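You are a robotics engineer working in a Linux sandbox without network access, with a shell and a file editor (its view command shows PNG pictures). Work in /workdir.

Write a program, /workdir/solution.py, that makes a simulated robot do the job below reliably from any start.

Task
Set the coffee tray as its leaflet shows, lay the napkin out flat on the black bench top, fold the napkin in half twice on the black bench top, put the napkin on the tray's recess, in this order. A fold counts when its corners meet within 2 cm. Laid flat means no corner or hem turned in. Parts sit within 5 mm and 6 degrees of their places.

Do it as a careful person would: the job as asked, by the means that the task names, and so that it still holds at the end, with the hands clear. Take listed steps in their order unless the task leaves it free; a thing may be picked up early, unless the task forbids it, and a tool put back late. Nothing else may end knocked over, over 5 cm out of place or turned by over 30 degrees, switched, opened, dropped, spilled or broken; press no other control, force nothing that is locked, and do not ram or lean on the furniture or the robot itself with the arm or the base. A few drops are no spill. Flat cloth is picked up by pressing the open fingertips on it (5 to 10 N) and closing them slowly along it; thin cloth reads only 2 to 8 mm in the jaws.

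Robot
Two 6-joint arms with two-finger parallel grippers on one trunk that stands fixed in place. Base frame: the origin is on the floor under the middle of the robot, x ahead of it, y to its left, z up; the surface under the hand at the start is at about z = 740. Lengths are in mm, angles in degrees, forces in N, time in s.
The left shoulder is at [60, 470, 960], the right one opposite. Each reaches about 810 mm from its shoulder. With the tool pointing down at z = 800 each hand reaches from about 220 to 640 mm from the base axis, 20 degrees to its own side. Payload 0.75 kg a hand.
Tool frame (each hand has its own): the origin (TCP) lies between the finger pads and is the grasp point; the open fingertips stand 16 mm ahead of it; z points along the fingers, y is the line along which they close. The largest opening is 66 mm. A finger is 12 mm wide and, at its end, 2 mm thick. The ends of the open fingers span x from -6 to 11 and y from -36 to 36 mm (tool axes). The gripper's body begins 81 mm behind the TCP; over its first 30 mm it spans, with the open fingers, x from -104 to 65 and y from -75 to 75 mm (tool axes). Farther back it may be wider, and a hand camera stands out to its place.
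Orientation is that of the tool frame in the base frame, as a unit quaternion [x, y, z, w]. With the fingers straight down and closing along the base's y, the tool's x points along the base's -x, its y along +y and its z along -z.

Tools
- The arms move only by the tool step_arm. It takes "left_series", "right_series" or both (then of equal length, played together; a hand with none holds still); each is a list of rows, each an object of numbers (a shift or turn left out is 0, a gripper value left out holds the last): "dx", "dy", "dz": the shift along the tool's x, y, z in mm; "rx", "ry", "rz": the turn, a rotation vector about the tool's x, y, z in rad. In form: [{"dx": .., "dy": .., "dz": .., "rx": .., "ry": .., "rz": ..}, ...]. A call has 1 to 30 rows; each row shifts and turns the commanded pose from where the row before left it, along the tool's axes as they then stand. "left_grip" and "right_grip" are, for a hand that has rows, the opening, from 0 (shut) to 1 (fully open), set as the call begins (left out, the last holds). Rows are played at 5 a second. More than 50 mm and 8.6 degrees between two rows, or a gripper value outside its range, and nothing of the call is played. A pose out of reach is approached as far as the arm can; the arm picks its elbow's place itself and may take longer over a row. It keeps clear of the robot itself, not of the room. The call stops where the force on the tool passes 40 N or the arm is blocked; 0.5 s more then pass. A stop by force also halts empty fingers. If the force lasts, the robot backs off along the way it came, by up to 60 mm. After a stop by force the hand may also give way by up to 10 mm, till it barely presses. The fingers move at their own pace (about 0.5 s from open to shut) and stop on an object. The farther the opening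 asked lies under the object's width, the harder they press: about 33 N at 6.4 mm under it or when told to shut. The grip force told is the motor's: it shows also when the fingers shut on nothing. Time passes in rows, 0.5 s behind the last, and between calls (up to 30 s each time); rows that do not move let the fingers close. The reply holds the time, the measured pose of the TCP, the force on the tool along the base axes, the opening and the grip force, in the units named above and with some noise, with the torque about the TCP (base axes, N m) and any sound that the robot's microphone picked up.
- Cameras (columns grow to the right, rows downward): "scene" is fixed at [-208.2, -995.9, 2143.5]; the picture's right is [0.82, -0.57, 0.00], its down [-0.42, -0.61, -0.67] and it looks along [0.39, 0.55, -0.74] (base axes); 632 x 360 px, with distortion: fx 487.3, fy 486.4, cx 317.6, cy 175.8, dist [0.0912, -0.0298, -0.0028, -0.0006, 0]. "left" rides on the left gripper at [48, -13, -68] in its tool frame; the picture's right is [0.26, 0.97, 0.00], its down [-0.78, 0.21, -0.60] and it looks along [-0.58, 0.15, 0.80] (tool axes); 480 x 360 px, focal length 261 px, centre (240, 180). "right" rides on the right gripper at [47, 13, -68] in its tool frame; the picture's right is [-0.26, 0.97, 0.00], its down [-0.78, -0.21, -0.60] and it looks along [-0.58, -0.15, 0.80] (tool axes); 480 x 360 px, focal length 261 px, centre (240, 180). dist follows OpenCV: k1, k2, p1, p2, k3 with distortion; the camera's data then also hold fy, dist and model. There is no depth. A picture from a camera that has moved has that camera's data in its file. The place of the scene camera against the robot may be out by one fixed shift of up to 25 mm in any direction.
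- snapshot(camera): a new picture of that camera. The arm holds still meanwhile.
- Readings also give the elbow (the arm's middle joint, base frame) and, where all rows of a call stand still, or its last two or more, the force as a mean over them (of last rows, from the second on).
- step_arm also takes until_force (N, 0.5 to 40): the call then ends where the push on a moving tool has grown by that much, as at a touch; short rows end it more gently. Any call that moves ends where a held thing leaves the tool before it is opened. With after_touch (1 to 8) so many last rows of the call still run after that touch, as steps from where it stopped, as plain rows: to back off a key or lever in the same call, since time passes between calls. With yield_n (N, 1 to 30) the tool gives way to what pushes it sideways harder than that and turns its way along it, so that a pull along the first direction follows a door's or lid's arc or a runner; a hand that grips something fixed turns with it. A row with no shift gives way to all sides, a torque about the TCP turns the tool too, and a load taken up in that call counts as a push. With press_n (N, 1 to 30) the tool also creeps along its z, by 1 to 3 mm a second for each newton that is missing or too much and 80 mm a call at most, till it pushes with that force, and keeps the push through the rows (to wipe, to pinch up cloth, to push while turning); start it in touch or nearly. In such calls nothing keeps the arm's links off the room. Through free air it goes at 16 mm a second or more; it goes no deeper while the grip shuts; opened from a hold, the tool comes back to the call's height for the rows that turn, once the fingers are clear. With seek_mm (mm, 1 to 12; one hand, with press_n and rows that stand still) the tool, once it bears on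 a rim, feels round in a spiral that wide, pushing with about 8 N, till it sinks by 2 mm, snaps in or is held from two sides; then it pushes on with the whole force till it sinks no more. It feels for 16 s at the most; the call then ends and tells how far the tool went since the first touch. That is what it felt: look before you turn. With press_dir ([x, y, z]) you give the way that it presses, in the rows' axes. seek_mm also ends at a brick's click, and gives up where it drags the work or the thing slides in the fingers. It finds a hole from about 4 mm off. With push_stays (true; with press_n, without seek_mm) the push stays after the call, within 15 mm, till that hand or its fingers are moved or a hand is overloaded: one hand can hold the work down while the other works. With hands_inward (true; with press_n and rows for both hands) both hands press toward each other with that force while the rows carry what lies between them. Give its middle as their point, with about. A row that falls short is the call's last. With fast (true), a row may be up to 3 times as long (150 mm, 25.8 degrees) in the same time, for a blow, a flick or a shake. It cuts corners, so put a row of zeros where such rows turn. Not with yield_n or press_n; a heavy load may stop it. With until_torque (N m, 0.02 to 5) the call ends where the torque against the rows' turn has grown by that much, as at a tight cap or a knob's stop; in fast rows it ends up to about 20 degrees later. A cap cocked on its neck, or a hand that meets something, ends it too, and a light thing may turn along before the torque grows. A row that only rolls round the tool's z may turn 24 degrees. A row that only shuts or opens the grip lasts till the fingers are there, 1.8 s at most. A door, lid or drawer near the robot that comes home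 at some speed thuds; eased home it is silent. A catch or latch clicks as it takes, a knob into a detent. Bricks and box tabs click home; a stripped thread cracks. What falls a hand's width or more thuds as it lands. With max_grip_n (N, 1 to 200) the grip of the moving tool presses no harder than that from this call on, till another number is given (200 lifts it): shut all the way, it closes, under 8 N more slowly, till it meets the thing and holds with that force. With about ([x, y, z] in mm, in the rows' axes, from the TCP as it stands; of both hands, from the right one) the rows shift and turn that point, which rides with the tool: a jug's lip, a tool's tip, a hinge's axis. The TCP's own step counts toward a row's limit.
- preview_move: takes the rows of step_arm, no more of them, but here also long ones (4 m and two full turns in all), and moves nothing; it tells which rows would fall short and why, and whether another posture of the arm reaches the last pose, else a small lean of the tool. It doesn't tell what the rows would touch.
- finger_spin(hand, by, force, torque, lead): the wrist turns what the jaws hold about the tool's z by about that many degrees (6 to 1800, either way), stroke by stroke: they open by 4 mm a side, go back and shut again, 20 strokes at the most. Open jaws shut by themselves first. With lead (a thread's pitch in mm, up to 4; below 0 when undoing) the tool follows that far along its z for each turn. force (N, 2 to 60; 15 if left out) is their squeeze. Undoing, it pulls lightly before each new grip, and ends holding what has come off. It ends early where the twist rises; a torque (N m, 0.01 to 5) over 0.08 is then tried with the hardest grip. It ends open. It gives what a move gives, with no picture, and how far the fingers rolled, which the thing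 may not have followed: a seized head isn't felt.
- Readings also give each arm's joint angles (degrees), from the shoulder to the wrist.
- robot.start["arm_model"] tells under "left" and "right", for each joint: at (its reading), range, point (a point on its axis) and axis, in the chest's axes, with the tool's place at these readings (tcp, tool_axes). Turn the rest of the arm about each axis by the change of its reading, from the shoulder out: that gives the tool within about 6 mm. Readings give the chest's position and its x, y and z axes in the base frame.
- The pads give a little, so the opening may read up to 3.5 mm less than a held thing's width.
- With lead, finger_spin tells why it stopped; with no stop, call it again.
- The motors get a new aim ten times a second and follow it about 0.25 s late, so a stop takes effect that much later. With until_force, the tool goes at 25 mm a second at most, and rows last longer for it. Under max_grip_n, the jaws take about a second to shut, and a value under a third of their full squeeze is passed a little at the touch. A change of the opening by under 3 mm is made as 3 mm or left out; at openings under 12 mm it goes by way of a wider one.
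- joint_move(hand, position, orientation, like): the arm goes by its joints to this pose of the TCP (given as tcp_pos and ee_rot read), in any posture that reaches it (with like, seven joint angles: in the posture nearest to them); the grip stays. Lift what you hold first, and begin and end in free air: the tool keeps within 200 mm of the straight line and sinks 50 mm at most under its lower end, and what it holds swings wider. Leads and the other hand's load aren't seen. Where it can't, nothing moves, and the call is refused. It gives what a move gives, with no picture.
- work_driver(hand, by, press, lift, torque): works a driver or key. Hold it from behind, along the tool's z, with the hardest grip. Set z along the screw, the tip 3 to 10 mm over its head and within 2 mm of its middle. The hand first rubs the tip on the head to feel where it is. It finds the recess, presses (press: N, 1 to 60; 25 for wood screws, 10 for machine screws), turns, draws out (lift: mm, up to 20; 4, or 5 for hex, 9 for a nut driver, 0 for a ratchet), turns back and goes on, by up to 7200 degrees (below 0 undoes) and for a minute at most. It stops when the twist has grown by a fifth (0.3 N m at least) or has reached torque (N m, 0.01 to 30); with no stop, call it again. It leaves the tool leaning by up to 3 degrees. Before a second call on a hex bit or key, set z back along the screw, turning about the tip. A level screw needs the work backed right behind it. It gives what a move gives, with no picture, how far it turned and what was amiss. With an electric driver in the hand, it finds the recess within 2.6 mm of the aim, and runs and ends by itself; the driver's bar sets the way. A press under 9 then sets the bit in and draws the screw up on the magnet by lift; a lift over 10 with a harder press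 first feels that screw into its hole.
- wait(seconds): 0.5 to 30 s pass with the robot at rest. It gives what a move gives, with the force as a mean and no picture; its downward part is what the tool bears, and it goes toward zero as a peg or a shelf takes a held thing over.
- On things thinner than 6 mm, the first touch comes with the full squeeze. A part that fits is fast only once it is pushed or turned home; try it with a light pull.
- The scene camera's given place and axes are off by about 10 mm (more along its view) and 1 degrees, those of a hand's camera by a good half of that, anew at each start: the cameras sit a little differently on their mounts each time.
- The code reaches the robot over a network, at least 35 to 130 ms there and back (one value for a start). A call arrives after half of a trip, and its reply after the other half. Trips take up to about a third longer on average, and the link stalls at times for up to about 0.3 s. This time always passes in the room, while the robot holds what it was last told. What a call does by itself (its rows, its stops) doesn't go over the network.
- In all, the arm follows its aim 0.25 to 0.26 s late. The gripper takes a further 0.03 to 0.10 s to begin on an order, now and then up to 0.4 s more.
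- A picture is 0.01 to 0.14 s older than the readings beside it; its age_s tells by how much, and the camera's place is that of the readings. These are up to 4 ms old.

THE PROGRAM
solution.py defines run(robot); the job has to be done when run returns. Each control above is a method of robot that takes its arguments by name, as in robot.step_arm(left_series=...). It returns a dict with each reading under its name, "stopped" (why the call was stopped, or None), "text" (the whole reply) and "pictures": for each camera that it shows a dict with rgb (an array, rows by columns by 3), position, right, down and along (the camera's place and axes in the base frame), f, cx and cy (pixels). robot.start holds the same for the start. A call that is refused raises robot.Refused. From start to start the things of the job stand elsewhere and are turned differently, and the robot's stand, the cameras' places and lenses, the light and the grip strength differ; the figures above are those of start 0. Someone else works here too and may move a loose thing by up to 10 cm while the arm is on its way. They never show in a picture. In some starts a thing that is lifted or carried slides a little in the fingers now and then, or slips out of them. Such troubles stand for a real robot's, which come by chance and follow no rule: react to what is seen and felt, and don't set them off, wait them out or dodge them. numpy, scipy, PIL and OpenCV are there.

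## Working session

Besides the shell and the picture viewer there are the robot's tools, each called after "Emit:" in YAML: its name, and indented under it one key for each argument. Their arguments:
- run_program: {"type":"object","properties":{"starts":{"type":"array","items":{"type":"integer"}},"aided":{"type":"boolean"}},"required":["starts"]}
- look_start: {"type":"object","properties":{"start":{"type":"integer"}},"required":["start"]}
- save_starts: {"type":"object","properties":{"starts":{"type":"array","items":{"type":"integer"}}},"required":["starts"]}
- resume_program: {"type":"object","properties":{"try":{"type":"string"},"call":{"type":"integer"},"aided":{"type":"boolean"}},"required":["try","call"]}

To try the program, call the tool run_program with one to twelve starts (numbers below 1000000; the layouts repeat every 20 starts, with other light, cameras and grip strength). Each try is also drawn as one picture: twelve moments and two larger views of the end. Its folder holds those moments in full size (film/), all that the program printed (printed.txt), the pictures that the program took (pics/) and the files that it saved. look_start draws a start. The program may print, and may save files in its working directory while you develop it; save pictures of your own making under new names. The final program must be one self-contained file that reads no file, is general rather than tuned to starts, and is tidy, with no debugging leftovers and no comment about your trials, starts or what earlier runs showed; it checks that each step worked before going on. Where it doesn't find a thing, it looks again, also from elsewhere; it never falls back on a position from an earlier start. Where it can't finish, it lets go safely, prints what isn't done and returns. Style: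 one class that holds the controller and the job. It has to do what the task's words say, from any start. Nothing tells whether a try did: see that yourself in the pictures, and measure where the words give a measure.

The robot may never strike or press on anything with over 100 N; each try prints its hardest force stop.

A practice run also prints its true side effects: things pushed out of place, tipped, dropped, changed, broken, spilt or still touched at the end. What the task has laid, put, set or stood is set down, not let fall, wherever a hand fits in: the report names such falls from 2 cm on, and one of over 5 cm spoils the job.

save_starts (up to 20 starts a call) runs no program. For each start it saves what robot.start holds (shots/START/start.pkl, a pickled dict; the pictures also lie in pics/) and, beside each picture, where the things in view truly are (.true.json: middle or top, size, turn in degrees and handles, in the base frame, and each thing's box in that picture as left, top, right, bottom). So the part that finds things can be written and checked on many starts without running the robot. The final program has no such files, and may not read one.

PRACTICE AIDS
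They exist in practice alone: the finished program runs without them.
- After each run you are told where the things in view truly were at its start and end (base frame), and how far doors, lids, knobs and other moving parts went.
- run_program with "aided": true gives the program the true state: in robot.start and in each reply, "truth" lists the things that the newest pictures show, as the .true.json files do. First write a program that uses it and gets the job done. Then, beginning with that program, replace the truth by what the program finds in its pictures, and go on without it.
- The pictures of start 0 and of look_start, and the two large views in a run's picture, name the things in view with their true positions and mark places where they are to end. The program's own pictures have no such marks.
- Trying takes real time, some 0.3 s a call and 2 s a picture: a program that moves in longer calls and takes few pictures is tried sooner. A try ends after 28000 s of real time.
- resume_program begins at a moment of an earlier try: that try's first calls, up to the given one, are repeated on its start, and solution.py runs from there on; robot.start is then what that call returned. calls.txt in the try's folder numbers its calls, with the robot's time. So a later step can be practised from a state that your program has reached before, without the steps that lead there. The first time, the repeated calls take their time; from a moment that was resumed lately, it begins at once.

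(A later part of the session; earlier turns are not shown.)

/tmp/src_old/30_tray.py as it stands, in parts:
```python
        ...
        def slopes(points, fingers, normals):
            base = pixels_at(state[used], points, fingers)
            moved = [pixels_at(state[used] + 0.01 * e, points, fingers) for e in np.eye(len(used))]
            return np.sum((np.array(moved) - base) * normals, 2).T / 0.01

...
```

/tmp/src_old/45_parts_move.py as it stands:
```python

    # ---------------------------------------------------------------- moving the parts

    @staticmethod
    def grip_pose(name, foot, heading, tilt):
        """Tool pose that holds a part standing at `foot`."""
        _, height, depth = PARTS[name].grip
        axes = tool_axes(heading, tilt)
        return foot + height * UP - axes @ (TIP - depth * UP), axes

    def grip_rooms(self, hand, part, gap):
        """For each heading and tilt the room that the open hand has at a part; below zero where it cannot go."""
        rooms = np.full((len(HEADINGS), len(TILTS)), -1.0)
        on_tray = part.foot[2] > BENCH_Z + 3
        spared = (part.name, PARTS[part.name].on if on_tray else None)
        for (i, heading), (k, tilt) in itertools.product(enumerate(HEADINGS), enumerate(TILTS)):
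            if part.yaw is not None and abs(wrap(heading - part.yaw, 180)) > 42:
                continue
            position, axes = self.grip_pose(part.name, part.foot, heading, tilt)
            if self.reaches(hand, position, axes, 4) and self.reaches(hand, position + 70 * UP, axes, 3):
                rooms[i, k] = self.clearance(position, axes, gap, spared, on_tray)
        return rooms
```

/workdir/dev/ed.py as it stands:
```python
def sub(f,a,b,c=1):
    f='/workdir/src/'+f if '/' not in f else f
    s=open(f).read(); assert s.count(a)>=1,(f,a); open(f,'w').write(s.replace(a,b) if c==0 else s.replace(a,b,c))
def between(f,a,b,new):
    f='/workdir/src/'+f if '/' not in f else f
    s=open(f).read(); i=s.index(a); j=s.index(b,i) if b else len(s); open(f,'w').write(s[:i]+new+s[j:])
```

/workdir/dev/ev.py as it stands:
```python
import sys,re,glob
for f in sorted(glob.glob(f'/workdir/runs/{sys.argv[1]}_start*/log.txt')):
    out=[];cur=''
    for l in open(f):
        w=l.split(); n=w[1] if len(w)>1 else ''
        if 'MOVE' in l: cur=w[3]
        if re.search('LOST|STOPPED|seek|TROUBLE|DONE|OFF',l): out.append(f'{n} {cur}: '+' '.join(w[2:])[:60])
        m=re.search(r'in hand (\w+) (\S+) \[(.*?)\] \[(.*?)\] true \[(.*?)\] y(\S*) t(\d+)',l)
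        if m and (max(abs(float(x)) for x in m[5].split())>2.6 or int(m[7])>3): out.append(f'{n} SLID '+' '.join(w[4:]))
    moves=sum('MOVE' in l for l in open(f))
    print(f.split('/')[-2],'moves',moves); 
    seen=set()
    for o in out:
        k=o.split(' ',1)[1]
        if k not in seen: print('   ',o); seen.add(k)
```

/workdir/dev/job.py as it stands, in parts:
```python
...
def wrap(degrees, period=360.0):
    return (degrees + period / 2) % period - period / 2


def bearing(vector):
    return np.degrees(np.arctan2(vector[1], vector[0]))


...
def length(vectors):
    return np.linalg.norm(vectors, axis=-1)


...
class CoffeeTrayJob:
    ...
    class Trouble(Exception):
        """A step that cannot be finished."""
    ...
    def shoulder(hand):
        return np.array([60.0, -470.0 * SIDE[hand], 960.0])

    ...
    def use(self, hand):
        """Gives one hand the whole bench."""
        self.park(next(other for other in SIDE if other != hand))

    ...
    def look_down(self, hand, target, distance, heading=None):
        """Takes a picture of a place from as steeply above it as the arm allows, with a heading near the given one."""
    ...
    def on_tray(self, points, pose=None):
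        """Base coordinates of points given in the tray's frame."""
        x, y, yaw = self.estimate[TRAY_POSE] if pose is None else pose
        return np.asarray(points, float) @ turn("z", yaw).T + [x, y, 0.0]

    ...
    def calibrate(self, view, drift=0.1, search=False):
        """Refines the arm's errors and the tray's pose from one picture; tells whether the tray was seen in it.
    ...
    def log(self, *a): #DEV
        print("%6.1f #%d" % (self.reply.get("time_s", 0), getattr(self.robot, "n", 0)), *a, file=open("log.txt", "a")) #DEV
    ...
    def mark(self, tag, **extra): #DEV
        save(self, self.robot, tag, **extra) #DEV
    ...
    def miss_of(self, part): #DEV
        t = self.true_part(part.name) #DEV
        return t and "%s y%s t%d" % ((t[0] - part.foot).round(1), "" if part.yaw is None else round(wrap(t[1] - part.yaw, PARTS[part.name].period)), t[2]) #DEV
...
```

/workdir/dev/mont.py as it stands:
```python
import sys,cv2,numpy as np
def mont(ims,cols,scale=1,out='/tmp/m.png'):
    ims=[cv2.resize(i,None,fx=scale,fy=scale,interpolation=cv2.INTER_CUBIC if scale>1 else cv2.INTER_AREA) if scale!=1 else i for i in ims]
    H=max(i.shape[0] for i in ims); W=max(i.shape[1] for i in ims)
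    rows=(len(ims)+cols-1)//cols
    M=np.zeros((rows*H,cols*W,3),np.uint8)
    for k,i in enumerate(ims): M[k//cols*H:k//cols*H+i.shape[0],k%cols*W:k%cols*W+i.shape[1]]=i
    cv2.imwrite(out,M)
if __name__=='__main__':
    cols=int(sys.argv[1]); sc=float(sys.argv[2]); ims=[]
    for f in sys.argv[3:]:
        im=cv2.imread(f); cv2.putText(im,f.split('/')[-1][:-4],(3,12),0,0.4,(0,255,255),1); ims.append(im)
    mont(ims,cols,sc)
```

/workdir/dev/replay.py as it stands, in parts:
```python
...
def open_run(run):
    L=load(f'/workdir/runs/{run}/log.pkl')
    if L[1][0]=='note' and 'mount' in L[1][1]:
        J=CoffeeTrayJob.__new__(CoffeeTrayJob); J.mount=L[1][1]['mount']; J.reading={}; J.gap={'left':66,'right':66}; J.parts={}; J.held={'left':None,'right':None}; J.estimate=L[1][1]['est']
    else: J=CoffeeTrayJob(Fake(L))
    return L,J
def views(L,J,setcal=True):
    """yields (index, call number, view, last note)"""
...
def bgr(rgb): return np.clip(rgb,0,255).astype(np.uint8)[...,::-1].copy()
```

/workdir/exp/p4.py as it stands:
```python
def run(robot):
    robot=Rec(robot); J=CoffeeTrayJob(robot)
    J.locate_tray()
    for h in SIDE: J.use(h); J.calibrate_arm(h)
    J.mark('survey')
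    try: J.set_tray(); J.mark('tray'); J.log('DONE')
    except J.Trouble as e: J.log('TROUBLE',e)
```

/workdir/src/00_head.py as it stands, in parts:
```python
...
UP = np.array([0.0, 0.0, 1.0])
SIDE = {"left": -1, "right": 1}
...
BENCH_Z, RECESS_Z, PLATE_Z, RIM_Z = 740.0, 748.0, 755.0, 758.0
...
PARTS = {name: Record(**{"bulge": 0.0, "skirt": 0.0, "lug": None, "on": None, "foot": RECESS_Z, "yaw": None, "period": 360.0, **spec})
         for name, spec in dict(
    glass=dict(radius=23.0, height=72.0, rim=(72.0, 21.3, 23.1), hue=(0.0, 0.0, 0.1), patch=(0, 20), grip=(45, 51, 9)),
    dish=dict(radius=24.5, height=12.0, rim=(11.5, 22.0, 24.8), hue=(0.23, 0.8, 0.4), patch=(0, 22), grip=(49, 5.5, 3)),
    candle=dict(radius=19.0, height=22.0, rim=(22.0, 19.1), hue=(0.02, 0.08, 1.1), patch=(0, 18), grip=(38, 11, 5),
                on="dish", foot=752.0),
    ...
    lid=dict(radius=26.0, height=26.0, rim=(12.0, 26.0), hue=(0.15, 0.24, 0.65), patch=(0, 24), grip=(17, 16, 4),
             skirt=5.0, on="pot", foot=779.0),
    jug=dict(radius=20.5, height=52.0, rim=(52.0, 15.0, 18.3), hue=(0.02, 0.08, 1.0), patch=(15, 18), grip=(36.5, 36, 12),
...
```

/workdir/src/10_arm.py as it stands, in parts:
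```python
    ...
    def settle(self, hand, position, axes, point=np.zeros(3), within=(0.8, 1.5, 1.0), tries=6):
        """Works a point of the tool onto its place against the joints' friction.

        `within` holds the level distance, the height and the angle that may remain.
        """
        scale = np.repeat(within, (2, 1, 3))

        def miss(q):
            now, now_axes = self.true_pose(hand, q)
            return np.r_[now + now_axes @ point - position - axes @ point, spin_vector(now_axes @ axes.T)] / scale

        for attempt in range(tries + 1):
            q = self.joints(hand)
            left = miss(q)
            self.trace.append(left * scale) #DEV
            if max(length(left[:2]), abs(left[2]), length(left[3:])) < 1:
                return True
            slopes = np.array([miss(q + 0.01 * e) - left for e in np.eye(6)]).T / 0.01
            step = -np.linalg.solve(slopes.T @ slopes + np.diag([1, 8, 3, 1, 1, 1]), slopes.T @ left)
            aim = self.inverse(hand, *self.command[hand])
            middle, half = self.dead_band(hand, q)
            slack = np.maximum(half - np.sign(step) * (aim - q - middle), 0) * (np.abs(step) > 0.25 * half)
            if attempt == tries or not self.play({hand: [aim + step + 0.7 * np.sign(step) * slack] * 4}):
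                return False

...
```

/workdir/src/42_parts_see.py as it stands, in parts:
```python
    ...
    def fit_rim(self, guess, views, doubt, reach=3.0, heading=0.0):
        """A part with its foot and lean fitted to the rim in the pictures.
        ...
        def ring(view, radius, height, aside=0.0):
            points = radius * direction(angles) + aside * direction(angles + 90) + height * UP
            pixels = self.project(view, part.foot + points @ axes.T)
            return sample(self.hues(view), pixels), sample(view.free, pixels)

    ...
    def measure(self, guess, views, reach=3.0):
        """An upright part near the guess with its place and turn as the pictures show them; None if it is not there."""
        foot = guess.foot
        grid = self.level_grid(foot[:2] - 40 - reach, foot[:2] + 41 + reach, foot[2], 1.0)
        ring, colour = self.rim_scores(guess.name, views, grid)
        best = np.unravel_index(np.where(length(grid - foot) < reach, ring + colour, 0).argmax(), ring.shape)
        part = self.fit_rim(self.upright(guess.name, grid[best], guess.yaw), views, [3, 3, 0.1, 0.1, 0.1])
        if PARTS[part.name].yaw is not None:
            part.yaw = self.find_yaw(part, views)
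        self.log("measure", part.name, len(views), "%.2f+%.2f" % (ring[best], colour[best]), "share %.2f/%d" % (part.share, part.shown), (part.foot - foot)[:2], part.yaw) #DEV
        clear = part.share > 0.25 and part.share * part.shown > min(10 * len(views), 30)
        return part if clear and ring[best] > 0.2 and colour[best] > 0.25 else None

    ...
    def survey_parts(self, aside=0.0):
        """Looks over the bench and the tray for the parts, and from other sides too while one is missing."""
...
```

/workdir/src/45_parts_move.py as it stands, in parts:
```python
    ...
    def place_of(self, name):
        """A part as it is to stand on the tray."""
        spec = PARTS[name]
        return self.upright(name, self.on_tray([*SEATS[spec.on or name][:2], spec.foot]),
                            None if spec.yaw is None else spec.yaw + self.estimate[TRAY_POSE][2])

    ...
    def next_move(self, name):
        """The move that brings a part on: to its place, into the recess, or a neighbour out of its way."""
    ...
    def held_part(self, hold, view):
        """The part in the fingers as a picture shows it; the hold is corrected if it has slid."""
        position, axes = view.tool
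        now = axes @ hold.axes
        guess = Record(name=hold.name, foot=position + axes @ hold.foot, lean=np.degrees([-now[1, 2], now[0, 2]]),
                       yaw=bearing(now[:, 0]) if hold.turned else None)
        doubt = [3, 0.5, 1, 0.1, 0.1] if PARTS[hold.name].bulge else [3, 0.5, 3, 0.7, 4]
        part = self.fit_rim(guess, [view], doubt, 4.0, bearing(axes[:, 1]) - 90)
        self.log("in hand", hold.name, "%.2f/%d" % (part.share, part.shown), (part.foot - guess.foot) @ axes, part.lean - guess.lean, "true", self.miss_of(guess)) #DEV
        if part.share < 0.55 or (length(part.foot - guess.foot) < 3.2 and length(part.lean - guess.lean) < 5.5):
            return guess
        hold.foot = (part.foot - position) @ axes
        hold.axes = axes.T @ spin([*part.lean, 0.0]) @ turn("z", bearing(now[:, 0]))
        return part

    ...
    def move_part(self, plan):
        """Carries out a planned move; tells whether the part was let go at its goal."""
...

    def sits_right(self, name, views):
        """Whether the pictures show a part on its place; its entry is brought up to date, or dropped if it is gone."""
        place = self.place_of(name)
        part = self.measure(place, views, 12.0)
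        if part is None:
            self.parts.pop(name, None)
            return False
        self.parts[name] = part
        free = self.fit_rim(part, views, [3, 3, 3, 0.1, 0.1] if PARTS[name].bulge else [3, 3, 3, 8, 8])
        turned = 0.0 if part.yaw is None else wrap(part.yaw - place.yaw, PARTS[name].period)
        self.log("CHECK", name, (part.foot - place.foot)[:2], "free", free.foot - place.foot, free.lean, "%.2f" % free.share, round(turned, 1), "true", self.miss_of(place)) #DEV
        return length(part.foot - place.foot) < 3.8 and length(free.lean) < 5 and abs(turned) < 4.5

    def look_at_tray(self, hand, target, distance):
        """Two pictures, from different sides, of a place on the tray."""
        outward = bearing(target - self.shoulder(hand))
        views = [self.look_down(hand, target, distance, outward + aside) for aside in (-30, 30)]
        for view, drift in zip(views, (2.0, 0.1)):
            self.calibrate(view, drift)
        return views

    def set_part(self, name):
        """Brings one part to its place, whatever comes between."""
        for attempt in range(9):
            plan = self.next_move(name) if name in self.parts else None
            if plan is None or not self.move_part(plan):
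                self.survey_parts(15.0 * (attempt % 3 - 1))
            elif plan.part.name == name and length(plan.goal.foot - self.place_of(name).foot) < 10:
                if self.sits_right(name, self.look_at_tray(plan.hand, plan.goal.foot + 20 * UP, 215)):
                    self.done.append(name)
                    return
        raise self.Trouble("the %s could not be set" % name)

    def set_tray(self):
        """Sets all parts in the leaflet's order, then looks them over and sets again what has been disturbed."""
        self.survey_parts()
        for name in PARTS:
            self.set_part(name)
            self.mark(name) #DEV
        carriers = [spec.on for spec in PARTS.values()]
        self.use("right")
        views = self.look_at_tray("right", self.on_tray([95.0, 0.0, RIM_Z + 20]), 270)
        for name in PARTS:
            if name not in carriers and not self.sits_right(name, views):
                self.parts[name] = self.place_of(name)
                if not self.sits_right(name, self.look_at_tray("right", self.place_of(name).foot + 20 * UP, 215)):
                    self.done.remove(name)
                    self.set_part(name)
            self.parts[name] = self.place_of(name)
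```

```bash
cd /workdir; python3 - <<'E'
import sys; sys.path.insert(0,'dev')
from ed import *
sub('00_head.py','skirt=5.0','skirt=4.0')
sub('42_parts_see.py',"""        return part if clear and ring[best] > 0.2 and colour[best] > 0.25 else None""","""        unmistakable = reach > 5 and ring[best] > 0.45 and part.share > 0.55
        return part if clear and (unmistakable or ring[best] > 0.2 and colour[best] > 0.25) else None""")
sub('10_arm.py',"""        scale = np.repeat(within, (2, 1, 3))
""","""        scale, boldness, step = np.repeat(within, (2, 1, 3)), np.full(6, 0.7), np.zeros(6)
""")
sub('10_arm.py',"""            step = -np.linalg.solve(slopes.T @ slopes + np.diag([1, 8, 3, 1, 1, 1]), slopes.T @ left)
""","""            before, step = step, -np.linalg.solve(slopes.T @ slopes + np.diag([1, 8, 3, 1, 1, 1]), slopes.T @ left)
            boldness[step * before < -0.01] *= 0.6
""")
sub('10_arm.py',"0.7 * np.sign(step) * slack","boldness * np.sign(step) * slack")
sub('45_parts_move.py','''    def sits_right(self, name, views):
        """Whether the pictures show a part on its place; its entry is brought up to date, or dropped if it is gone."""''','''    def sits_right(self, name, views, leeway=1.0):
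        """Whether the pictures show a part on its place; its entry is brought up to date, or dropped if it is gone."""''')
sub('45_parts_move.py',"""        return length(part.foot - place.foot) < 3.8 and length(free.lean) < 5 and abs(turned) < 4.5""","""        return max(length(part.foot - place.foot) / 3.8, length(free.lean) / (5 + 0.3 * PARTS[name].skirt),
                   abs(turned) / (4.5 if PARTS[name].lug else 7.0)) < leeway""")
sub('45_parts_move.py',"""                if self.sits_right(name, self.look_at_tray(plan.hand, plan.goal.foot + 20 * UP, 215)):""","""                if self.sits_right(name, self.look_at_tray(plan.hand, plan.goal.foot + 20 * UP, 215), 1 + 0.05 * attempt):""")
sub('45_parts_move.py',"""                if not self.sits_right(name, self.look_at_tray("right", self.place_of(name).foot + 20 * UP, 215)):""","""                if not self.sits_right(name, self.look_at_tray("right", self.place_of(name).foot + 20 * UP, 215), 1.25):""")
sub('45_parts_move.py',"""        if part.share < 0.55 or (length(part.foot - guess.foot) < 3.2 and length(part.lean - guess.lean) < 5.5):
            return guess""","""        slid = max(length(part.foot - guess.foot) / 3.2, length(part.lean - guess.lean) / 5.5)
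        if part.share < 0.55 or slid < 1 + 0.1 * PARTS[hold.name].skirt:
            return guess""")
E
python3 dev/build.py exp/p4.py
```

```text
(no output)
```

Emit:
run_program:
  starts: [28,13,32,2,8,35]
  aided: true

```text
start 28: the program ran to its end; ended at 466 s after 264 calls; force stops 0; side effects: none; picture: runs/035_start28/film.png
truly, at the start (base frame, mm): small water glass middle [686.0, -182.0, 776.0], turned 91.0 degrees; brass candle dish middle [517.0, -239.0, 746.0], turned -94.0 degrees; mini pumpkin middle [610.0, -271.0, 763.0], turned -153.0 degrees; red sugar pot middle [415.0, -235.0, 759.0], turned -70.0 degrees; little cream jug middle [308.0, -240.0, 766.0], turned -98.0 degrees; little saucer middle [387.0, -320.0, 748.0], turned -90.0 degrees; green coffee cup middle [289.0, -317.0, 765.0], turned -165.0 degrees; wooden sugar lid middle [465.0, -320.0, 753.0], turned -90.0 degrees; night light candle middle [537.0, -301.0, 751.0], turned -84.0 degrees; napkin middle [415.0, 225.0, 760.0], its own corners [[468.0, 327.0, 741.0], [405.0, 249.0, 741.0], [287.0, 175.0, 741.0], [370.0, 192.0, 754.0]], 21% lying open; black bench top top [545.0, 33.0, 740.0], turned 90.0 degrees; tray's recess top [391.0, -72.0, 748.0], turned -90.0 degrees; oak coffee tray middle [460.0, -72.0, 749.0], turned -90.0 degrees; raffia spool middle [395.0, -435.0, 754.0], turned -90.0 degrees; pin frog middle [315.0, -435.0, 750.0], turned -90.0 degrees; stem tape middle [475.0, -435.0, 749.0], turned -90.0 degrees
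truly, at the end (base frame, mm): small water glass middle [594.0, -1.0, 784.0], turned 109.0 degrees; brass candle dish middle [592.0, -72.0, 754.0], turned -139.0 degrees; mini pumpkin middle [593.0, -144.0, 771.0], turned -127.0 degrees; red sugar pot middle [522.0, 1.0, 767.0], turned -82.0 degrees; little cream jug middle [521.0, -72.0, 774.0], turned -89.0 degrees; little saucer middle [523.0, -144.0, 756.0], turned -69.0 degrees; green coffee cup middle [524.0, -150.0, 778.0], turned -91.0 degrees; wooden sugar lid middle [522.0, 2.0, 792.0], turned -57.0 degrees; night light candle middle [592.0, -73.0, 763.0], turned -60.0 degrees; napkin middle [415.0, 225.0, 760.0], its own corners [[468.0, 327.0, 741.0], [405.0, 249.0, 741.0], [287.0, 175.0, 741.0], [370.0, 192.0, 754.0]], 21% lying open; black bench top top [545.0, 33.0, 740.0], turned 90.0 degrees; tray's recess top [391.0, -72.0, 748.0], turned -90.0 degrees; oak coffee tray middle [460.0, -72.0, 749.0], turned -90.0 degrees; votive middle [555.0, -430.0, 753.0], turned -90.0 degrees; stem tape middle [475.0, -435.0, 749.0], turned -90.0 degrees; raffia spool middle [395.0, -435.0, 754.0], turned -90.0 degrees
truly, parts that move: brown box right front ear turns from 90 (shut) to 0 (open) degrees: -0 at the start, -0 to -0 on the way, -0 at the end; brown box inner wall turns from 90 (shut) to 0 (open) degrees: -0 at the start, -0 to -0 on the way, -0 at the end

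start 13: the program ran to its end; ended at 723 s after 371 calls; force stops 0; side effects: none; picture: runs/035_start13/film.png
truly, at the start (base frame, mm): small water glass middle [597.0, -153.0, 776.0], turned -92.0 degrees; brass candle dish middle [509.0, -164.0, 746.0], turned -83.0 degrees; mini pumpkin middle [604.0, -225.0, 763.0], turned -86.0 degrees; red sugar pot middle [414.0, -143.0, 759.0], turned -74.0 degrees; little cream jug middle [334.0, -129.0, 766.0], turned 69.0 degrees; little saucer middle [387.0, -220.0, 748.0], turned -90.0 degrees; green coffee cup middle [300.0, -226.0, 765.0], turned 106.0 degrees; wooden sugar lid middle [471.0, -234.0, 753.0], turned 0.0 degrees; night light candle middle [682.0, -209.0, 751.0], turned 21.0 degrees; napkin middle [478.0, 300.0, 755.0], its own corners [[500.0, 413.0, 741.0], [460.0, 335.0, 741.0], [339.0, 251.0, 741.0], [481.0, 225.0, 745.0]], 26% lying open; black bench top top [545.0, 133.0, 740.0], turned 90.0 degrees; tray's recess top [391.0, 28.0, 748.0], turned -90.0 degrees; oak coffee tray middle [460.0, 28.0, 749.0], turned -90.0 degrees; pin frog middle [315.0, -335.0, 750.0], turned -90.0 degrees; raffia spool middle [395.0, -335.0, 754.0], turned -90.0 degrees; stem tape middle [475.0, -335.0, 749.0], turned -90.0 degrees
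truly, at the end (base frame, mm): small water glass middle [592.0, 100.0, 784.0], turned -68.0 degrees; brass candle dish middle [591.0, 26.0, 754.0], turned -17.0 degrees; mini pumpkin middle [589.0, -49.0, 771.0], turned -50.0 degrees; red sugar pot middle [520.0, 101.0, 767.0], turned -2.0 degrees; little cream jug middle [522.0, 25.0, 774.0], turned -90.0 degrees; little saucer middle [521.0, -46.0, 756.0], turned -78.0 degrees; green coffee cup middle [520.0, -55.0, 778.0], turned -93.0 degrees; wooden sugar lid middle [520.0, 101.0, 792.0], turned 55.0 degrees; night light candle middle [592.0, 26.0, 763.0], turned 45.0 degrees; napkin middle [478.0, 300.0, 755.0], its own corners [[500.0, 413.0, 741.0], [460.0, 335.0, 741.0], [339.0, 251.0, 741.0], [481.0, 225.0, 745.0]], 26% lying open; black bench top top [545.0, 133.0, 740.0], turned 90.0 degrees; tray's recess top [390.0, 28.0, 748.0], turned -90.0 degrees; oak coffee tray middle [459.0, 27.0, 749.0], turned -90.0 degrees; stem tape middle [475.0, -335.0, 749.0], turned -90.0 degrees; votive middle [555.0, -330.0, 753.0], turned -90.0 degrees; raffia spool middle [395.0, -335.0, 754.0], turned -90.0 degrees
truly, parts that move: brown box right front ear turns from 90 (shut) to 0 (open) degrees: -0 at the start, -0 to -0 on the way, -0 at the end; brown box inner wall turns from 90 (shut) to 0 (open) degrees: -0 at the start, -0 to -0 on the way, -0 at the end

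start 32: the program ran to its end; ended at 551 s after 314 calls; force stops 0; side effects: none; picture: runs/035_start32/film.png
truly, at the start (base frame, mm): small water glass middle [565.0, -245.0, 776.0], turned -92.0 degrees; brass candle dish middle [499.0, -237.0, 746.0], turned 3.0 degrees; mini pumpkin middle [736.0, -313.0, 763.0], turned -95.0 degrees; red sugar pot middle [415.0, -242.0, 759.0], turned -90.0 degrees; little cream jug middle [308.0, -231.0, 766.0], turned -127.0 degrees; little saucer middle [410.0, -313.0, 748.0], turned -178.0 degrees; green coffee cup middle [307.0, -320.0, 765.0], turned -90.0 degrees; wooden sugar lid middle [631.0, -323.0, 753.0], turned -55.0 degrees; night light candle middle [636.0, -227.0, 751.0], turned -1.0 degrees; napkin middle [457.0, 214.0, 756.0], its own corners [[531.0, 308.0, 741.0], [468.0, 239.0, 741.0], [313.0, 178.0, 752.0], [492.0, 195.0, 751.0]], 27% lying open; black bench top top [545.0, 33.0, 740.0], turned 90.0 degrees; tray's recess top [391.0, -72.0, 748.0], turned -90.0 degrees; oak coffee tray middle [460.0, -72.0, 749.0], turned -90.0 degrees; raffia spool middle [395.0, -435.0, 754.0], turned -90.0 degrees; pin frog middle [315.0, -435.0, 750.0], turned -90.0 degrees; stem tape middle [475.0, -435.0, 749.0], turned -90.0 degrees
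truly, at the end (base frame, mm): small water glass middle [592.0, -1.0, 784.0], turned -141.0 degrees; brass candle dish middle [592.0, -71.0, 754.0], turned 21.0 degrees; mini pumpkin middle [591.0, -147.0, 771.0], turned -91.0 degrees; red sugar pot middle [521.0, 0.0, 767.0], turned -96.0 degrees; little cream jug middle [520.0, -71.0, 774.0], turned -91.0 degrees; little saucer middle [522.0, -145.0, 756.0], turned -166.0 degrees; green coffee cup middle [520.0, -153.0, 778.0], turned -88.0 degrees; wooden sugar lid middle [520.0, 0.0, 792.0], turned -20.0 degrees; night light candle middle [590.0, -72.0, 763.0], turned -31.0 degrees; napkin middle [457.0, 214.0, 756.0], its own corners [[531.0, 308.0, 741.0], [468.0, 239.0, 741.0], [313.0, 178.0, 752.0], [492.0, 195.0, 751.0]], 27% lying open; black bench top top [545.0, 33.0, 740.0], turned 90.0 degrees; tray's recess top [390.0, -72.0, 748.0], turned -90.0 degrees; oak coffee tray middle [459.0, -72.0, 749.0], turned -90.0 degrees; votive middle [555.0, -430.0, 753.0], turned -90.0 degrees; stem tape middle [475.0, -435.0, 749.0], turned -90.0 degrees; raffia spool middle [395.0, -435.0, 754.0], turned -90.0 degrees
truly, parts that move: brown box inner wall turns from 90 (shut) to 0 (open) degrees: -0 at the start, -0 to -0 on the way, -0 at the end; brown box right front ear turns from 90 (shut) to 0 (open) degrees: -0 at the start, -0 to -0 on the way, -0 at the end

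start 2: the program ran to its end; ended at 464 s after 253 calls; force stops 0; side effects: none; picture: runs/035_start2/film.png
truly, at the start (base frame, mm): small water glass middle [723.0, -265.0, 776.0], turned 140.0 degrees; brass candle dish middle [681.0, -425.0, 746.0], turned 75.0 degrees; mini pumpkin middle [696.0, -350.0, 763.0], turned 99.0 degrees; red sugar pot middle [354.0, -461.0, 759.0], turned -77.0 degrees; little cream jug middle [536.0, -343.0, 766.0], turned 96.0 degrees; little saucer middle [430.0, -359.0, 748.0], turned 71.0 degrees; green coffee cup middle [300.0, -361.0, 765.0], turned -79.0 degrees; wooden sugar lid middle [494.0, -455.0, 753.0], turned -147.0 degrees; night light candle middle [602.0, -407.0, 751.0], turned 108.0 degrees; napkin middle [416.0, 140.0, 760.0], its own corners [[466.0, 237.0, 741.0], [413.0, 145.0, 741.0], [336.0, 71.0, 741.0], [308.0, 143.0, 741.0]], 22% lying open; black bench top top [545.0, -67.0, 740.0], turned 90.0 degrees; tray's recess top [391.0, -172.0, 748.0], turned -90.0 degrees; oak coffee tray middle [460.0, -172.0, 749.0], turned -90.0 degrees; pin frog middle [315.0, -535.0, 750.0], turned -90.0 degrees; raffia spool middle [395.0, -535.0, 754.0], turned -90.0 degrees; stem tape middle [475.0, -535.0, 749.0], turned -90.0 degrees
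truly, at the end (base frame, mm): small water glass middle [592.0, -99.0, 784.0], turned 153.0 degrees; brass candle dish middle [595.0, -172.0, 754.0], turned -135.0 degrees; mini pumpkin middle [594.0, -245.0, 771.0], turned 126.0 degrees; red sugar pot middle [523.0, -99.0, 767.0], turned -154.0 degrees; little cream jug middle [523.0, -172.0, 774.0], turned -90.0 degrees; little saucer middle [523.0, -245.0, 756.0], turned 95.0 degrees; green coffee cup middle [524.0, -253.0, 778.0], turned -88.0 degrees; wooden sugar lid middle [523.0, -100.0, 792.0], turned -130.0 degrees; night light candle middle [594.0, -172.0, 763.0], turned 178.0 degrees; napkin middle [416.0, 140.0, 760.0], its own corners [[466.0, 237.0, 741.0], [413.0, 145.0, 741.0], [336.0, 71.0, 741.0], [308.0, 143.0, 741.0]], 22% lying open; black bench top top [545.0, -67.0, 740.0], turned 90.0 degrees; tray's recess top [391.0, -172.0, 748.0], turned -90.0 degrees; oak coffee tray middle [460.0, -172.0, 749.0], turned -90.0 degrees; votive middle [555.0, -530.0, 753.0], turned -90.0 degrees; stem tape middle [475.0, -535.0, 749.0], turned -90.0 degrees; raffia spool middle [395.0, -535.0, 754.0], turned -90.0 degrees
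truly, parts that move: brown box inner wall turns from 90 (shut) to 0 (open) degrees: -0 at the start, -0 to -0 on the way, -0 at the end

start 8: the program ran to its end; ended at 445 s after 256 calls; force stops 0; side effects: none; picture: runs/035_start8/film.png
truly, at the start (base frame, mm): small water glass middle [686.0, -183.0, 776.0], turned 91.0 degrees; brass candle dish middle [517.0, -239.0, 746.0], turned -94.0 degrees; mini pumpkin middle [610.0, -271.0, 763.0], turned -153.0 degrees; red sugar pot middle [414.0, -235.0, 759.0], turned -70.0 degrees; little cream jug middle [307.0, -240.0, 766.0], turned -98.0 degrees; little saucer middle [387.0, -320.0, 748.0], turned -90.0 degrees; green coffee cup middle [289.0, -318.0, 765.0], turned -165.0 degrees; wooden sugar lid middle [465.0, -320.0, 753.0], turned -90.0 degrees; night light candle middle [537.0, -301.0, 751.0], turned -84.0 degrees; napkin middle [415.0, 225.0, 760.0], its own corners [[468.0, 327.0, 741.0], [405.0, 249.0, 741.0], [287.0, 175.0, 741.0], [370.0, 192.0, 754.0]], 21% lying open; black bench top top [545.0, 33.0, 740.0], turned 90.0 degrees; tray's recess top [391.0, -72.0, 748.0], turned -90.0 degrees; oak coffee tray middle [460.0, -72.0, 749.0], turned -90.0 degrees; raffia spool middle [395.0, -435.0, 754.0], turned -90.0 degrees; pin frog middle [315.0, -435.0, 750.0], turned -90.0 degrees; stem tape middle [475.0, -435.0, 749.0], turned -90.0 degrees
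truly, at the end (base frame, mm): small water glass middle [593.0, 0.0, 784.0], turned 109.0 degrees; brass candle dish middle [592.0, -74.0, 754.0], turned -141.0 degrees; mini pumpkin middle [593.0, -147.0, 771.0], turned -91.0 degrees; red sugar pot middle [520.0, 0.0, 767.0], turned -83.0 degrees; little cream jug middle [522.0, -74.0, 774.0], turned -89.0 degrees; little saucer middle [522.0, -145.0, 756.0], turned -72.0 degrees; green coffee cup middle [521.0, -154.0, 778.0], turned -93.0 degrees; wooden sugar lid middle [521.0, 0.0, 792.0], turned -84.0 degrees; night light candle middle [594.0, -75.0, 763.0], turned -60.0 degrees; napkin middle [415.0, 225.0, 760.0], its own corners [[468.0, 327.0, 741.0], [405.0, 249.0, 741.0], [287.0, 175.0, 741.0], [370.0, 192.0, 754.0]], 21% lying open; black bench top top [545.0, 33.0, 740.0], turned 90.0 degrees; tray's recess top [391.0, -73.0, 748.0], turned -90.0 degrees; oak coffee tray middle [460.0, -73.0, 749.0], turned -90.0 degrees; votive middle [555.0, -430.0, 753.0], turned -90.0 degrees; stem tape middle [475.0, -435.0, 749.0], turned -90.0 degrees; raffia spool middle [395.0, -435.0, 754.0], turned -90.0 degrees
truly, parts that move: brown box right front ear turns from 90 (shut) to 0 (open) degrees: -0 at the start, -0 to -0 on the way, -0 at the end; brown box inner wall turns from 90 (shut) to 0 (open) degrees: -0 at the start, -0 to -0 on the way, -0 at the end; brown box wall top turns from 90 (shut) to 0 (open) degrees: -0 at the start, -0 to -0 on the way, -0 at the end

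start 35: the program ran to its end; ended at 816 s after 534 calls; force stops 0; side effects: none; picture: runs/035_start35/film.png
truly, at the start (base frame, mm): small water glass middle [600.0, -250.0, 776.0], turned -89.0 degrees; brass candle dish middle [697.0, -267.0, 746.0], turned 11.0 degrees; mini pumpkin middle [611.0, -322.0, 763.0], turned -100.0 degrees; red sugar pot middle [514.0, -243.0, 759.0], turned 80.0 degrees; little cream jug middle [299.0, -226.0, 766.0], turned -85.0 degrees; little saucer middle [389.0, -308.0, 748.0], turned -101.0 degrees; green coffee cup middle [307.0, -320.0, 765.0], turned -90.0 degrees; wooden sugar lid middle [465.0, -320.0, 753.0], turned -90.0 degrees; night light candle middle [538.0, -324.0, 751.0], turned -113.0 degrees; napkin middle [399.0, 175.0, 760.0], its own corners [[439.0, 279.0, 741.0], [398.0, 198.0, 741.0], [292.0, 108.0, 741.0], [416.0, 177.0, 778.0]], 22% lying open; black bench top top [545.0, 33.0, 740.0], turned 90.0 degrees; tray's recess top [391.0, -72.0, 748.0], turned -90.0 degrees; raffia spool middle [395.0, -435.0, 754.0], turned -90.0 degrees; stem tape middle [475.0, -435.0, 749.0], turned -90.0 degrees; pin frog middle [315.0, -435.0, 750.0], turned -90.0 degrees; votive middle [555.0, -430.0, 753.0], turned -90.0 degrees
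truly, at the end (base frame, mm): small water glass middle [594.0, 1.0, 784.0], turned -126.0 degrees; brass candle dish middle [593.0, -74.0, 754.0], turned 37.0 degrees; mini pumpkin middle [593.0, -146.0, 771.0], turned -54.0 degrees; red sugar pot middle [523.0, 1.0, 767.0], turned 91.0 degrees; little cream jug middle [521.0, -74.0, 774.0], turned -89.0 degrees; little saucer middle [521.0, -147.0, 756.0], turned -77.0 degrees; green coffee cup middle [520.0, -156.0, 778.0], turned -88.0 degrees; wooden sugar lid middle [522.0, 2.0, 792.0], turned 138.0 degrees; night light candle middle [593.0, -73.0, 763.0], turned -89.0 degrees; napkin middle [399.0, 175.0, 760.0], its own corners [[439.0, 279.0, 741.0], [398.0, 198.0, 741.0], [292.0, 108.0, 741.0], [416.0, 177.0, 778.0]], 22% lying open; black bench top top [545.0, 33.0, 740.0], turned 90.0 degrees; tray's recess top [390.0, -73.0, 748.0], turned -90.0 degrees; oak coffee tray middle [459.0, -73.0, 749.0], turned -90.0 degrees; votive middle [555.0, -430.0, 753.0], turned -90.0 degrees; stem tape middle [475.0, -435.0, 749.0], turned -90.0 degrees; raffia spool middle [395.0, -435.0, 754.0], turned -90.0 degrees
truly, parts that move: brown box right front ear turns from 90 (shut) to 0 (open) degrees: -0 at the start, -0 to -0 on the way, -0 at the end; brown box inner wall turns from 90 (shut) to 0 (open) degrees: -0 at the start, -0 to -0 on the way, -0 at the end
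```

```bash
cd /workdir; python3 dev/ev.py 035; grep -h "CHECKPOINT tray" runs/035*/log.txt; for s in 35 13; do grep -n "MOVE\|CHECK " runs/035_start$s/log.txt | cut -c1-170 | tail -32; done
```

```text
035_start13 moves 15
    #199 SLID pumpkin 0.24/51 [ 4.48 0.06 -3.21] [ 0. -0.] true [-5.3 -6.2 -1. ] y4 t1
    #371 cup: DONE
035_start2 moves 10
    #96 SLID dish 0.83/48 [-1.78 -0.77 3.63] [2.01 0.1 ] true [ 0. -0.5 -4.7] y t2
    #116 SLID candle 0.88/43 [ 1.12 -0.6 3.44] [-1.14 0.69] true [ 1.1 0.3 -5.3] y t1
    #253 cup: DONE
035_start28 moves 10
    #84 SLID dish 0.94/48 [ 1.52 -0.12 4.66] [-1.49 1.23] true [-0.1 -0.3 -6.3] y t2
    #161 lid: !! OFF lid [ 64.5 -16.4 -0.1] y t0
    #264 cup: DONE
035_start32 moves 14
    #182 SLID pumpkin 0.51/55 [ 2.89 -0.02 -3.64] [-0. -0.] true [-3.4 0.2 -0.5] y13 t1
    #314 cup: DONE
035_start35 moves 10
    #62 SLID glass 0.98/42 [ 3.2 0.03 -1.99] [-0.08 0.14] true [1.2 0.8 3.2] y t1
    #79 dish: !! OFF dish [ 4.1 1.9 -0. ] y t0
    #225 cup: !! OFF cup [67.5 11.9 0. ] y6 t0
    #534 cup: TROUBLE the glass could not be set
035_start8 moves 10
    #99 candle: !! OFF pumpkin [ 66.5 -35.1 -0. ] y4 t0
    #122 pumpkin: !! OFF pumpkin [ 66.5 -35.1 -0. ] y4 t0
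    #256 cup: DONE
 723.3 #371 CHECKPOINT tray call 371
 463.8 #253 CHECKPOINT tray call 253
 466.2 #264 CHECKPOINT tray call 264
 550.7 #314 CHECKPOINT tray call 314
 445.2 #256 CHECKPOINT tray call 256
29:  98.3 #49 MOVE glass right -90.0 -42.0 -36 lift 30 cost 36 [596.   5. 748.]
39: 149.5 #76 CHECK glass [1.92 2.26] free [3.58 0.01 1.81] [-0.44 -1.99] 0.42 0.0 true [2.5 1.2 0. ] y t0
41: 149.5 #76 MOVE dish right 18.0 24.0 24 lift 30 cost 30 [597. -67. 748.]
51: 181.8 #96 CHECK dish [-1.   -2.51] free [ 2.46 -1.8  -3.79] [-2.13 -4.07] 0.57 0.0 true [ 1.5 -1.   0. ] y t0
53: 181.8 #96 MOVE candle right 18.0 24.0 24 lift 34 cost 26 [596. -68. 752.]
62: 226.1 #123 CHECK candle [1.66 0.06] free [2.1  0.05 0.64] [ 0.6  -1.96] 0.75 0.0 true [1.5 0.  0. ] y t0
64: 226.1 #123 MOVE pumpkin right 0.0 15.0 46 lift 30 cost 16 [ 596. -141.  748.]
73: 255.5 #140 CHECK pumpkin [1.55 0.86] free [ 1.5   1.01 -0.03] [ 0.   -0.01] 0.69 -2.2 true [ 1.5 -0.2  0. ] y0 t0
75: 255.5 #140 MOVE pot right 30.0 24.0 12 lift 30 cost 23 [525.   4. 748.]
84: 288.4 #160 CHECK pot [1.19 0.55] free [ 0.22 -0.45  1.64] [-0.96 -0.6 ] 0.64 0.0 true [1.3 1.2 0. ] y t0
86: 288.4 #160 MOVE lid right 12.0 -24.0 -132 lift 61 cost 25 [525.   4. 779.]
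95: 323.9 #178 CHECK lid [0.75 2.01] free [0.66 1.7  1.38] [-3.61  1.48] 0.62 0.0 true [1.3 2.2 0. ] y t0
97: 323.9 #178 MOVE jug right 60.0 12.0 -6 lift 30 cost 13 [525. -68. 748.]
106: 363.1 #202 CHECK jug [-0.13 -0.55] free [-1.34  0.98  2.13] [1.99 0.25] 0.81 0.8 true [ 0.3 -1.   0. ] y1 t0
108: 363.1 #202 MOVE saucer right 18.0 6.0 24 lift 30 cost 14 [ 526. -141.  748.]
117: 396.7 #222 CHECK saucer [-0.64 -0.71] free [-0.45 -0.79  0.56] [-0.38 -2.24] 0.88 0.0 true [ 0.3 -1.2  0. ] y t0
119: 396.7 #222 MOVE cup right 48.0 0.0 1 lift 35 cost 8 [ 526. -142.  753.]
123: 414.6 #236 MOVE cup right 54.0 0.0 -5 lift 35 cost 8 [ 525. -141.  753.]
132: 447.9 #256 CHECK cup [-1.2  -1.74] free [-1.31 -3.2   2.43] [-1.78 -1.31] 0.72 1.9 true [-1.  -1.7  0. ] y2 t0
29: 117.8 #51 MOVE glass right 54.0 15.0 6 lift 30 cost 28 [361.  28. 748.]
37: 156.9 #70 MOVE glass left -54.0 21.0 18 lift 22 cost 14 [594. 100. 748.]
46: 196.9 #91 CHECK glass [ 0.11 -0.85] free [-1.1  -0.01  0.67] [0.41 0.59] 0.68 0.0 true [-0.5  0.2  0. ] y t0
48: 196.9 #91 MOVE dish right 36.0 0.0 24 lift 30 cost 79 [361.  28. 748.]
56: 230.9 #106 MOVE dish right 0.0 48.0 42 lift 22 cost 64 [594.  28. 748.]
65: 276.0 #130 CHECK dish [-1.7  -1.82] free [-1.82 -1.85  0.48] [-1.54  3.01] 0.62 0.0 true [-1.5 -2.   0. ] y t0
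67: 276.0 #130 MOVE candle right -174.0 -27.0 -24 lift 30 cost 70 [361.  28. 748.]
75: 321.6 #154 MOVE candle right -6.0 45.0 48 lift 26 cost 55 [594.  28. 752.]
84: 365.1 #175 CHECK candle [ 0.65 -0.98] free [-0.32 -1.57  1.22] [0.05 0.03] 0.85 0.0 true [-0.5 -2.   0. ] y t0
86: 365.1 #175 MOVE pumpkin right 12.0 27.0 32 lift 30 cost 30 [594. -45. 748.]
94: 383.4 #189 MOVE pumpkin right 12.0 27.0 33 lift 30 cost 30 [594. -45. 748.]
104: 419.1 #210 CHECK pumpkin [-0.81 -3.19] free [-3.05 -3.45  1.31] [-0.   -0.02] 0.74 3.1 true [-2.5 -3.2  0. ] y4 t1
106: 419.1 #210 MOVE pot right 30.0 0.0 30 lift 30 cost 23 [361.  27. 748.]
114: 459.3 #230 MOVE pot left -54.0 6.0 42 lift 22 cost 8 [522. 100. 748.]
123: 504.1 #254 CHECK pot [-0.61  0.59] free [-0.27  0.26  0.79] [-0.81 -1.21] 0.88 0.0 true [-0.7  1.2  0. ] y t0
125: 504.1 #254 MOVE lid right 36.0 0.0 24 lift 30 cost 23 [360.  28. 748.]
133: 538.4 #269 MOVE lid left -54.0 6.0 30 lift 53 cost 8 [522. 100. 779.]
142: 581.0 #292 CHECK lid [-1.3   0.25] free [-1.5   0.25  0.39] [-0.77  0.2 ] 0.69 0.0 true [-0.7  1.2  0. ] y t0
144: 581.0 #292 MOVE jug right 42.0 -30.0 -159 lift 30 cost 29 [522.  27. 748.]
153: 629.7 #318 CHECK jug [ 1.23 -0.95] free [ 0.27 -1.59  1.54] [0.4  0.02] 0.74 2.2 true [ 1.3 -2.   0. ] y0 t0
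155: 629.7 #318 MOVE saucer right 30.0 12.0 12 lift 30 cost 16 [522. -46. 748.]
164: 663.4 #338 CHECK saucer [-0.37 -1.16] free [-0.23 -1.15 -0.08] [ 0.02 -0.58] 0.93 0.0 true [ 0.3 -0.2  0. ] y t0
166: 663.4 #338 MOVE cup right -108.0 15.0 163 lift 35 cost 23 [522. -46. 753.]
175: 709.5 #363 CHECK cup [-0.15 -1.53] free [ 0.04 -1.4   1.02] [ 0.45 -0.99] 0.80 -2.7 true [-0.3 -0.7  0. ] y-3 t0
178: 716.4 #367 CHECK glass [0.88 0.53] free [-0.74 -0.28  0.63] [-0.33  0.5 ] 0.47 0.0 true [0.5 0.2 0. ] y t0
180: 716.4 #367 CHECK candle [ 0.59 -1.57] free [-0.08 -1.89  0.99] [-0.02 -0.45] 0.75 0.0 true [ 0.5 -1.   0. ] y t0
182: 716.4 #367 CHECK pumpkin [-1.85 -2.51] free [-2.01 -2.66  0.31] [0. 0.] 0.65 4.2 true [-2.5 -3.2  0. ] y4 t1
184: 716.4 #367 CHECK lid [-1.43  0.55] free [-1.46  0.44  0.32] [ 1.23 -0.86] 0.68 0.0 true [-0.7  1.2  0. ] y t0
186: 716.4 #367 CHECK jug [ 1.33 -1.75] free [ 0.49 -1.89  1.2 ] [0.33 0.12] 0.80 2.2 true [ 1.3 -2.   0. ] y0 t0
188: 716.4 #367 CHECK cup [-0.3  -1.23] free [-0.12 -0.45  0.54] [ 0.98 -0.6 ] 0.65 -4.8 true [-0.3 -0.7  0. ] y-3 t0
190: 723.3 #371 CHECK cup [ 0.01 -1.48] free [ 0.1  -1.49  1.28] [ 0.37 -0.94] 0.84 -2.7 true [-0.3 -0.7  0. ] y-3 t0
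```

```bash
cd /workdir; sed -n '133,150p' runs/035_start35/log.txt | cut -c1-170; python3 - <<'E'
import sys; sys.path.insert(0,'dev')
from replay import *
L,J=open_run('035_start35')
ims=[]
for i,n,v,note in views(L,J):
    if 257<=n<=266: ims.append(bgr(v.raw))
mont(ims[:4],2)
E
```

```text
 447.9 #256 CHECKPOINT cup call 256
 454.6 #260 measure glass 2 0.29+0.33 share 0.24/120 [4.01 2.09] None
 461.3 #264 measure glass 2 0.34+0.35 share 0.25/120 [2.96 1.83] None
 472.8 #274 measure glass 5 0.49+0.32 share 0.32/22 [ 0.51 -0.51] None
 472.8 #274 measure glass 5 0.41+0.30 share 0.32/22 [ 0.13 -0.89] None
 472.8 #274 measure glass 5 0.27+0.35 share 0.28/47 [-0.38 -0.96] None
 472.8 #274 measure glass 5 0.24+0.35 share 0.13/71 [ 0.67 -1.25] None
 472.8 #274 measure glass 5 0.24+0.38 share 0.16/87 [-2.6  -1.67] None
 485.5 #284 measure glass 10 0.36+0.30 share 0.33/51 [1.37 1.21] None
 485.5 #284 measure glass 10 0.33+0.32 share 0.21/38 [ 0.37 -1.09] None
 485.5 #284 measure glass 10 0.19+0.42 share 0.12/105 [ 0.19 -0.35] None
 485.5 #284 measure glass 10 0.25+0.33 share 0.18/60 [-0.95  0.24] None
 485.5 #284 measure glass 10 0.24+0.35 share 0.24/38 [-0.93  0.09] None
 499.0 #294 measure glass 15 0.28+0.32 share 0.13/92 [ 1.26 -1.01] None
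 499.0 #294 measure glass 15 0.26+0.32 share 0.17/52 [-0.7  -0.93] None
 499.0 #294 measure glass 15 0.18+0.42 share 0.07/121 [-0.15  0.49] None
 499.0 #294 measure glass 15 0.24+0.35 share 0.16/38 [-0.91  0.23] None
 499.0 #294 measure glass 15 0.21+0.40 share 0.14/66 [0.01 0.69] None
```

View /tmp/m.png

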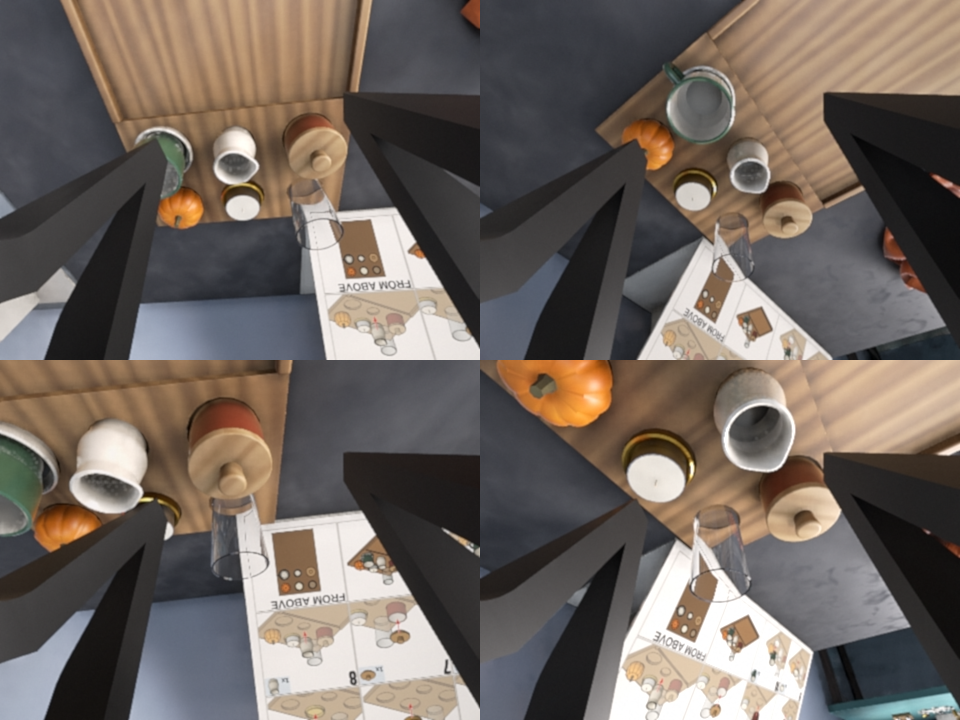

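```bash
cd /workdir; python3 - <<'E'
import sys; sys.path.insert(0,'dev')
from ed import *
between('45_parts_move.py','    def sits_right(',None,'''    def sits_right(self, name, views, leeway=1.0):
        """Whether the pictures show a part on its place; its entry is brought up to date."""
        place, spec = self.place_of(name), PARTS[name]
        part = self.measure(place, views, 12.0)
        if part is None:
            return False
        self.parts[name] = part
        free = self.fit_rim(part, views, [3, 3, 3, 0.1, 0.1] if spec.bulge else [3, 3, 3, 8, 8])
        turned = 0.0 if part.yaw is None else wrap(part.yaw - place.yaw, spec.period)
        self.log("CHECK", name, (part.foot - place.foot)[:2], "free", free.foot - place.foot, free.lean, "%.2f" % free.share, round(turned, 1), "true", self.miss_of(place)) #DEV
        return max(length(part.foot - place.foot) / 3.8, length(free.lean) / (5 + 0.3 * spec.skirt),
                   abs(turned) / (4.5 if spec.lug else 7.0)) < leeway

    def look_at_tray(self, hand, target, distance, asides=(-30, 30)):
        """Pictures, from different sides, of a place on the tray."""
        self.use(hand)
        outward = bearing(target - self.shoulder(hand))
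        views = [self.look_down(hand, target, distance, outward + aside) for aside in asides]
        for view in views:
            self.calibrate(view, 2.0 if view is views[0] else 0.1)
        return views

    def inspect(self, name, hand, leeway):
        """Whether a part is on its place, by two looks if need be; its entry is dropped if neither shows it."""
        supposed = self.parts[name] = self.place_of(name)
        target, other = supposed.foot + 20 * UP, next(other for other in SIDE if other != hand)
        looks = [(hand, (-30, 30)), (other if length(target - self.shoulder(other)) < 790 else hand, (-60, 0, 60))]
        if any(self.sits_right(name, self.look_at_tray(eye, target, 215, asides), leeway) for eye, asides in looks):
            return True
        if self.parts[name] is supposed:
            del self.parts[name]
        return False

    def set_part(self, name):
        """Brings one part to its place, whatever comes between."""
        for attempt in range(9):
            plan = self.next_move(name) if name in self.parts else None
            if plan is None or not self.move_part(plan):
                self.survey_parts(15.0 * (attempt % 3 - 1))
            elif plan.part.name == name and length(plan.goal.foot - self.place_of(name).foot) < 10:
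                if self.inspect(name, plan.hand, 1 + 0.05 * attempt):
                    self.done.append(name)
                    return
        raise self.Trouble("the %s could not be set" % name)

    def set_tray(self):
        """Sets all parts in the leaflet's order, then looks them over and sets again what has been disturbed."""
        self.survey_parts()
        for name in PARTS:
            self.set_part(name)
            self.mark(name) #DEV
        carriers = [spec.on for spec in PARTS.values()]
        views = self.look_at_tray("right", self.on_tray([95.0, 0.0, RIM_Z + 20]), 270)
        for name in PARTS:
            if name not in carriers and not self.sits_right(name, views):
                self.done.remove(name)
                if self.inspect(name, "right", 1.25):
                    self.done.append(name)
                else:
                    self.set_part(name)
            self.parts[name] = self.place_of(name)
''')
sub('42_parts_see.py',"""        clear = part.share > 0.25 and""","""        clear = part.share > (0.2 if part.name == "glass" and reach > 10 else 0.25) and""")
E
python3 dev/build.py exp/p4.py
ls runs | awk -F_ '{print $1}' | uniq -c | tr '\n' ' '; ls runs/02[0-6]* -d
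```

```text
      1 002       1 003       1 004       1 005       1 006       1 007       1 008       3 009       1 010       1 011       1 012       2 013       1 014       1 015       1 016       1 017       1 018       1 019       1 020       6 021       4 022       3 023       4 024       1 025       1 026       3 027       1 028       1 029       1 030       1 031       1 032       6 033      10 034       6 035 runs/020_start2
runs/021_start0
runs/021_start13
runs/021_start2
runs/021_start4
runs/021_start7
runs/021_start9
runs/022_start0
runs/022_start13
runs/022_start2
runs/022_start4
runs/023_start0
runs/023_start7
runs/023_start9
runs/024_start0
runs/024_start2
runs/024_start4
runs/024_start7
runs/025_start0
runs/026_start0
```

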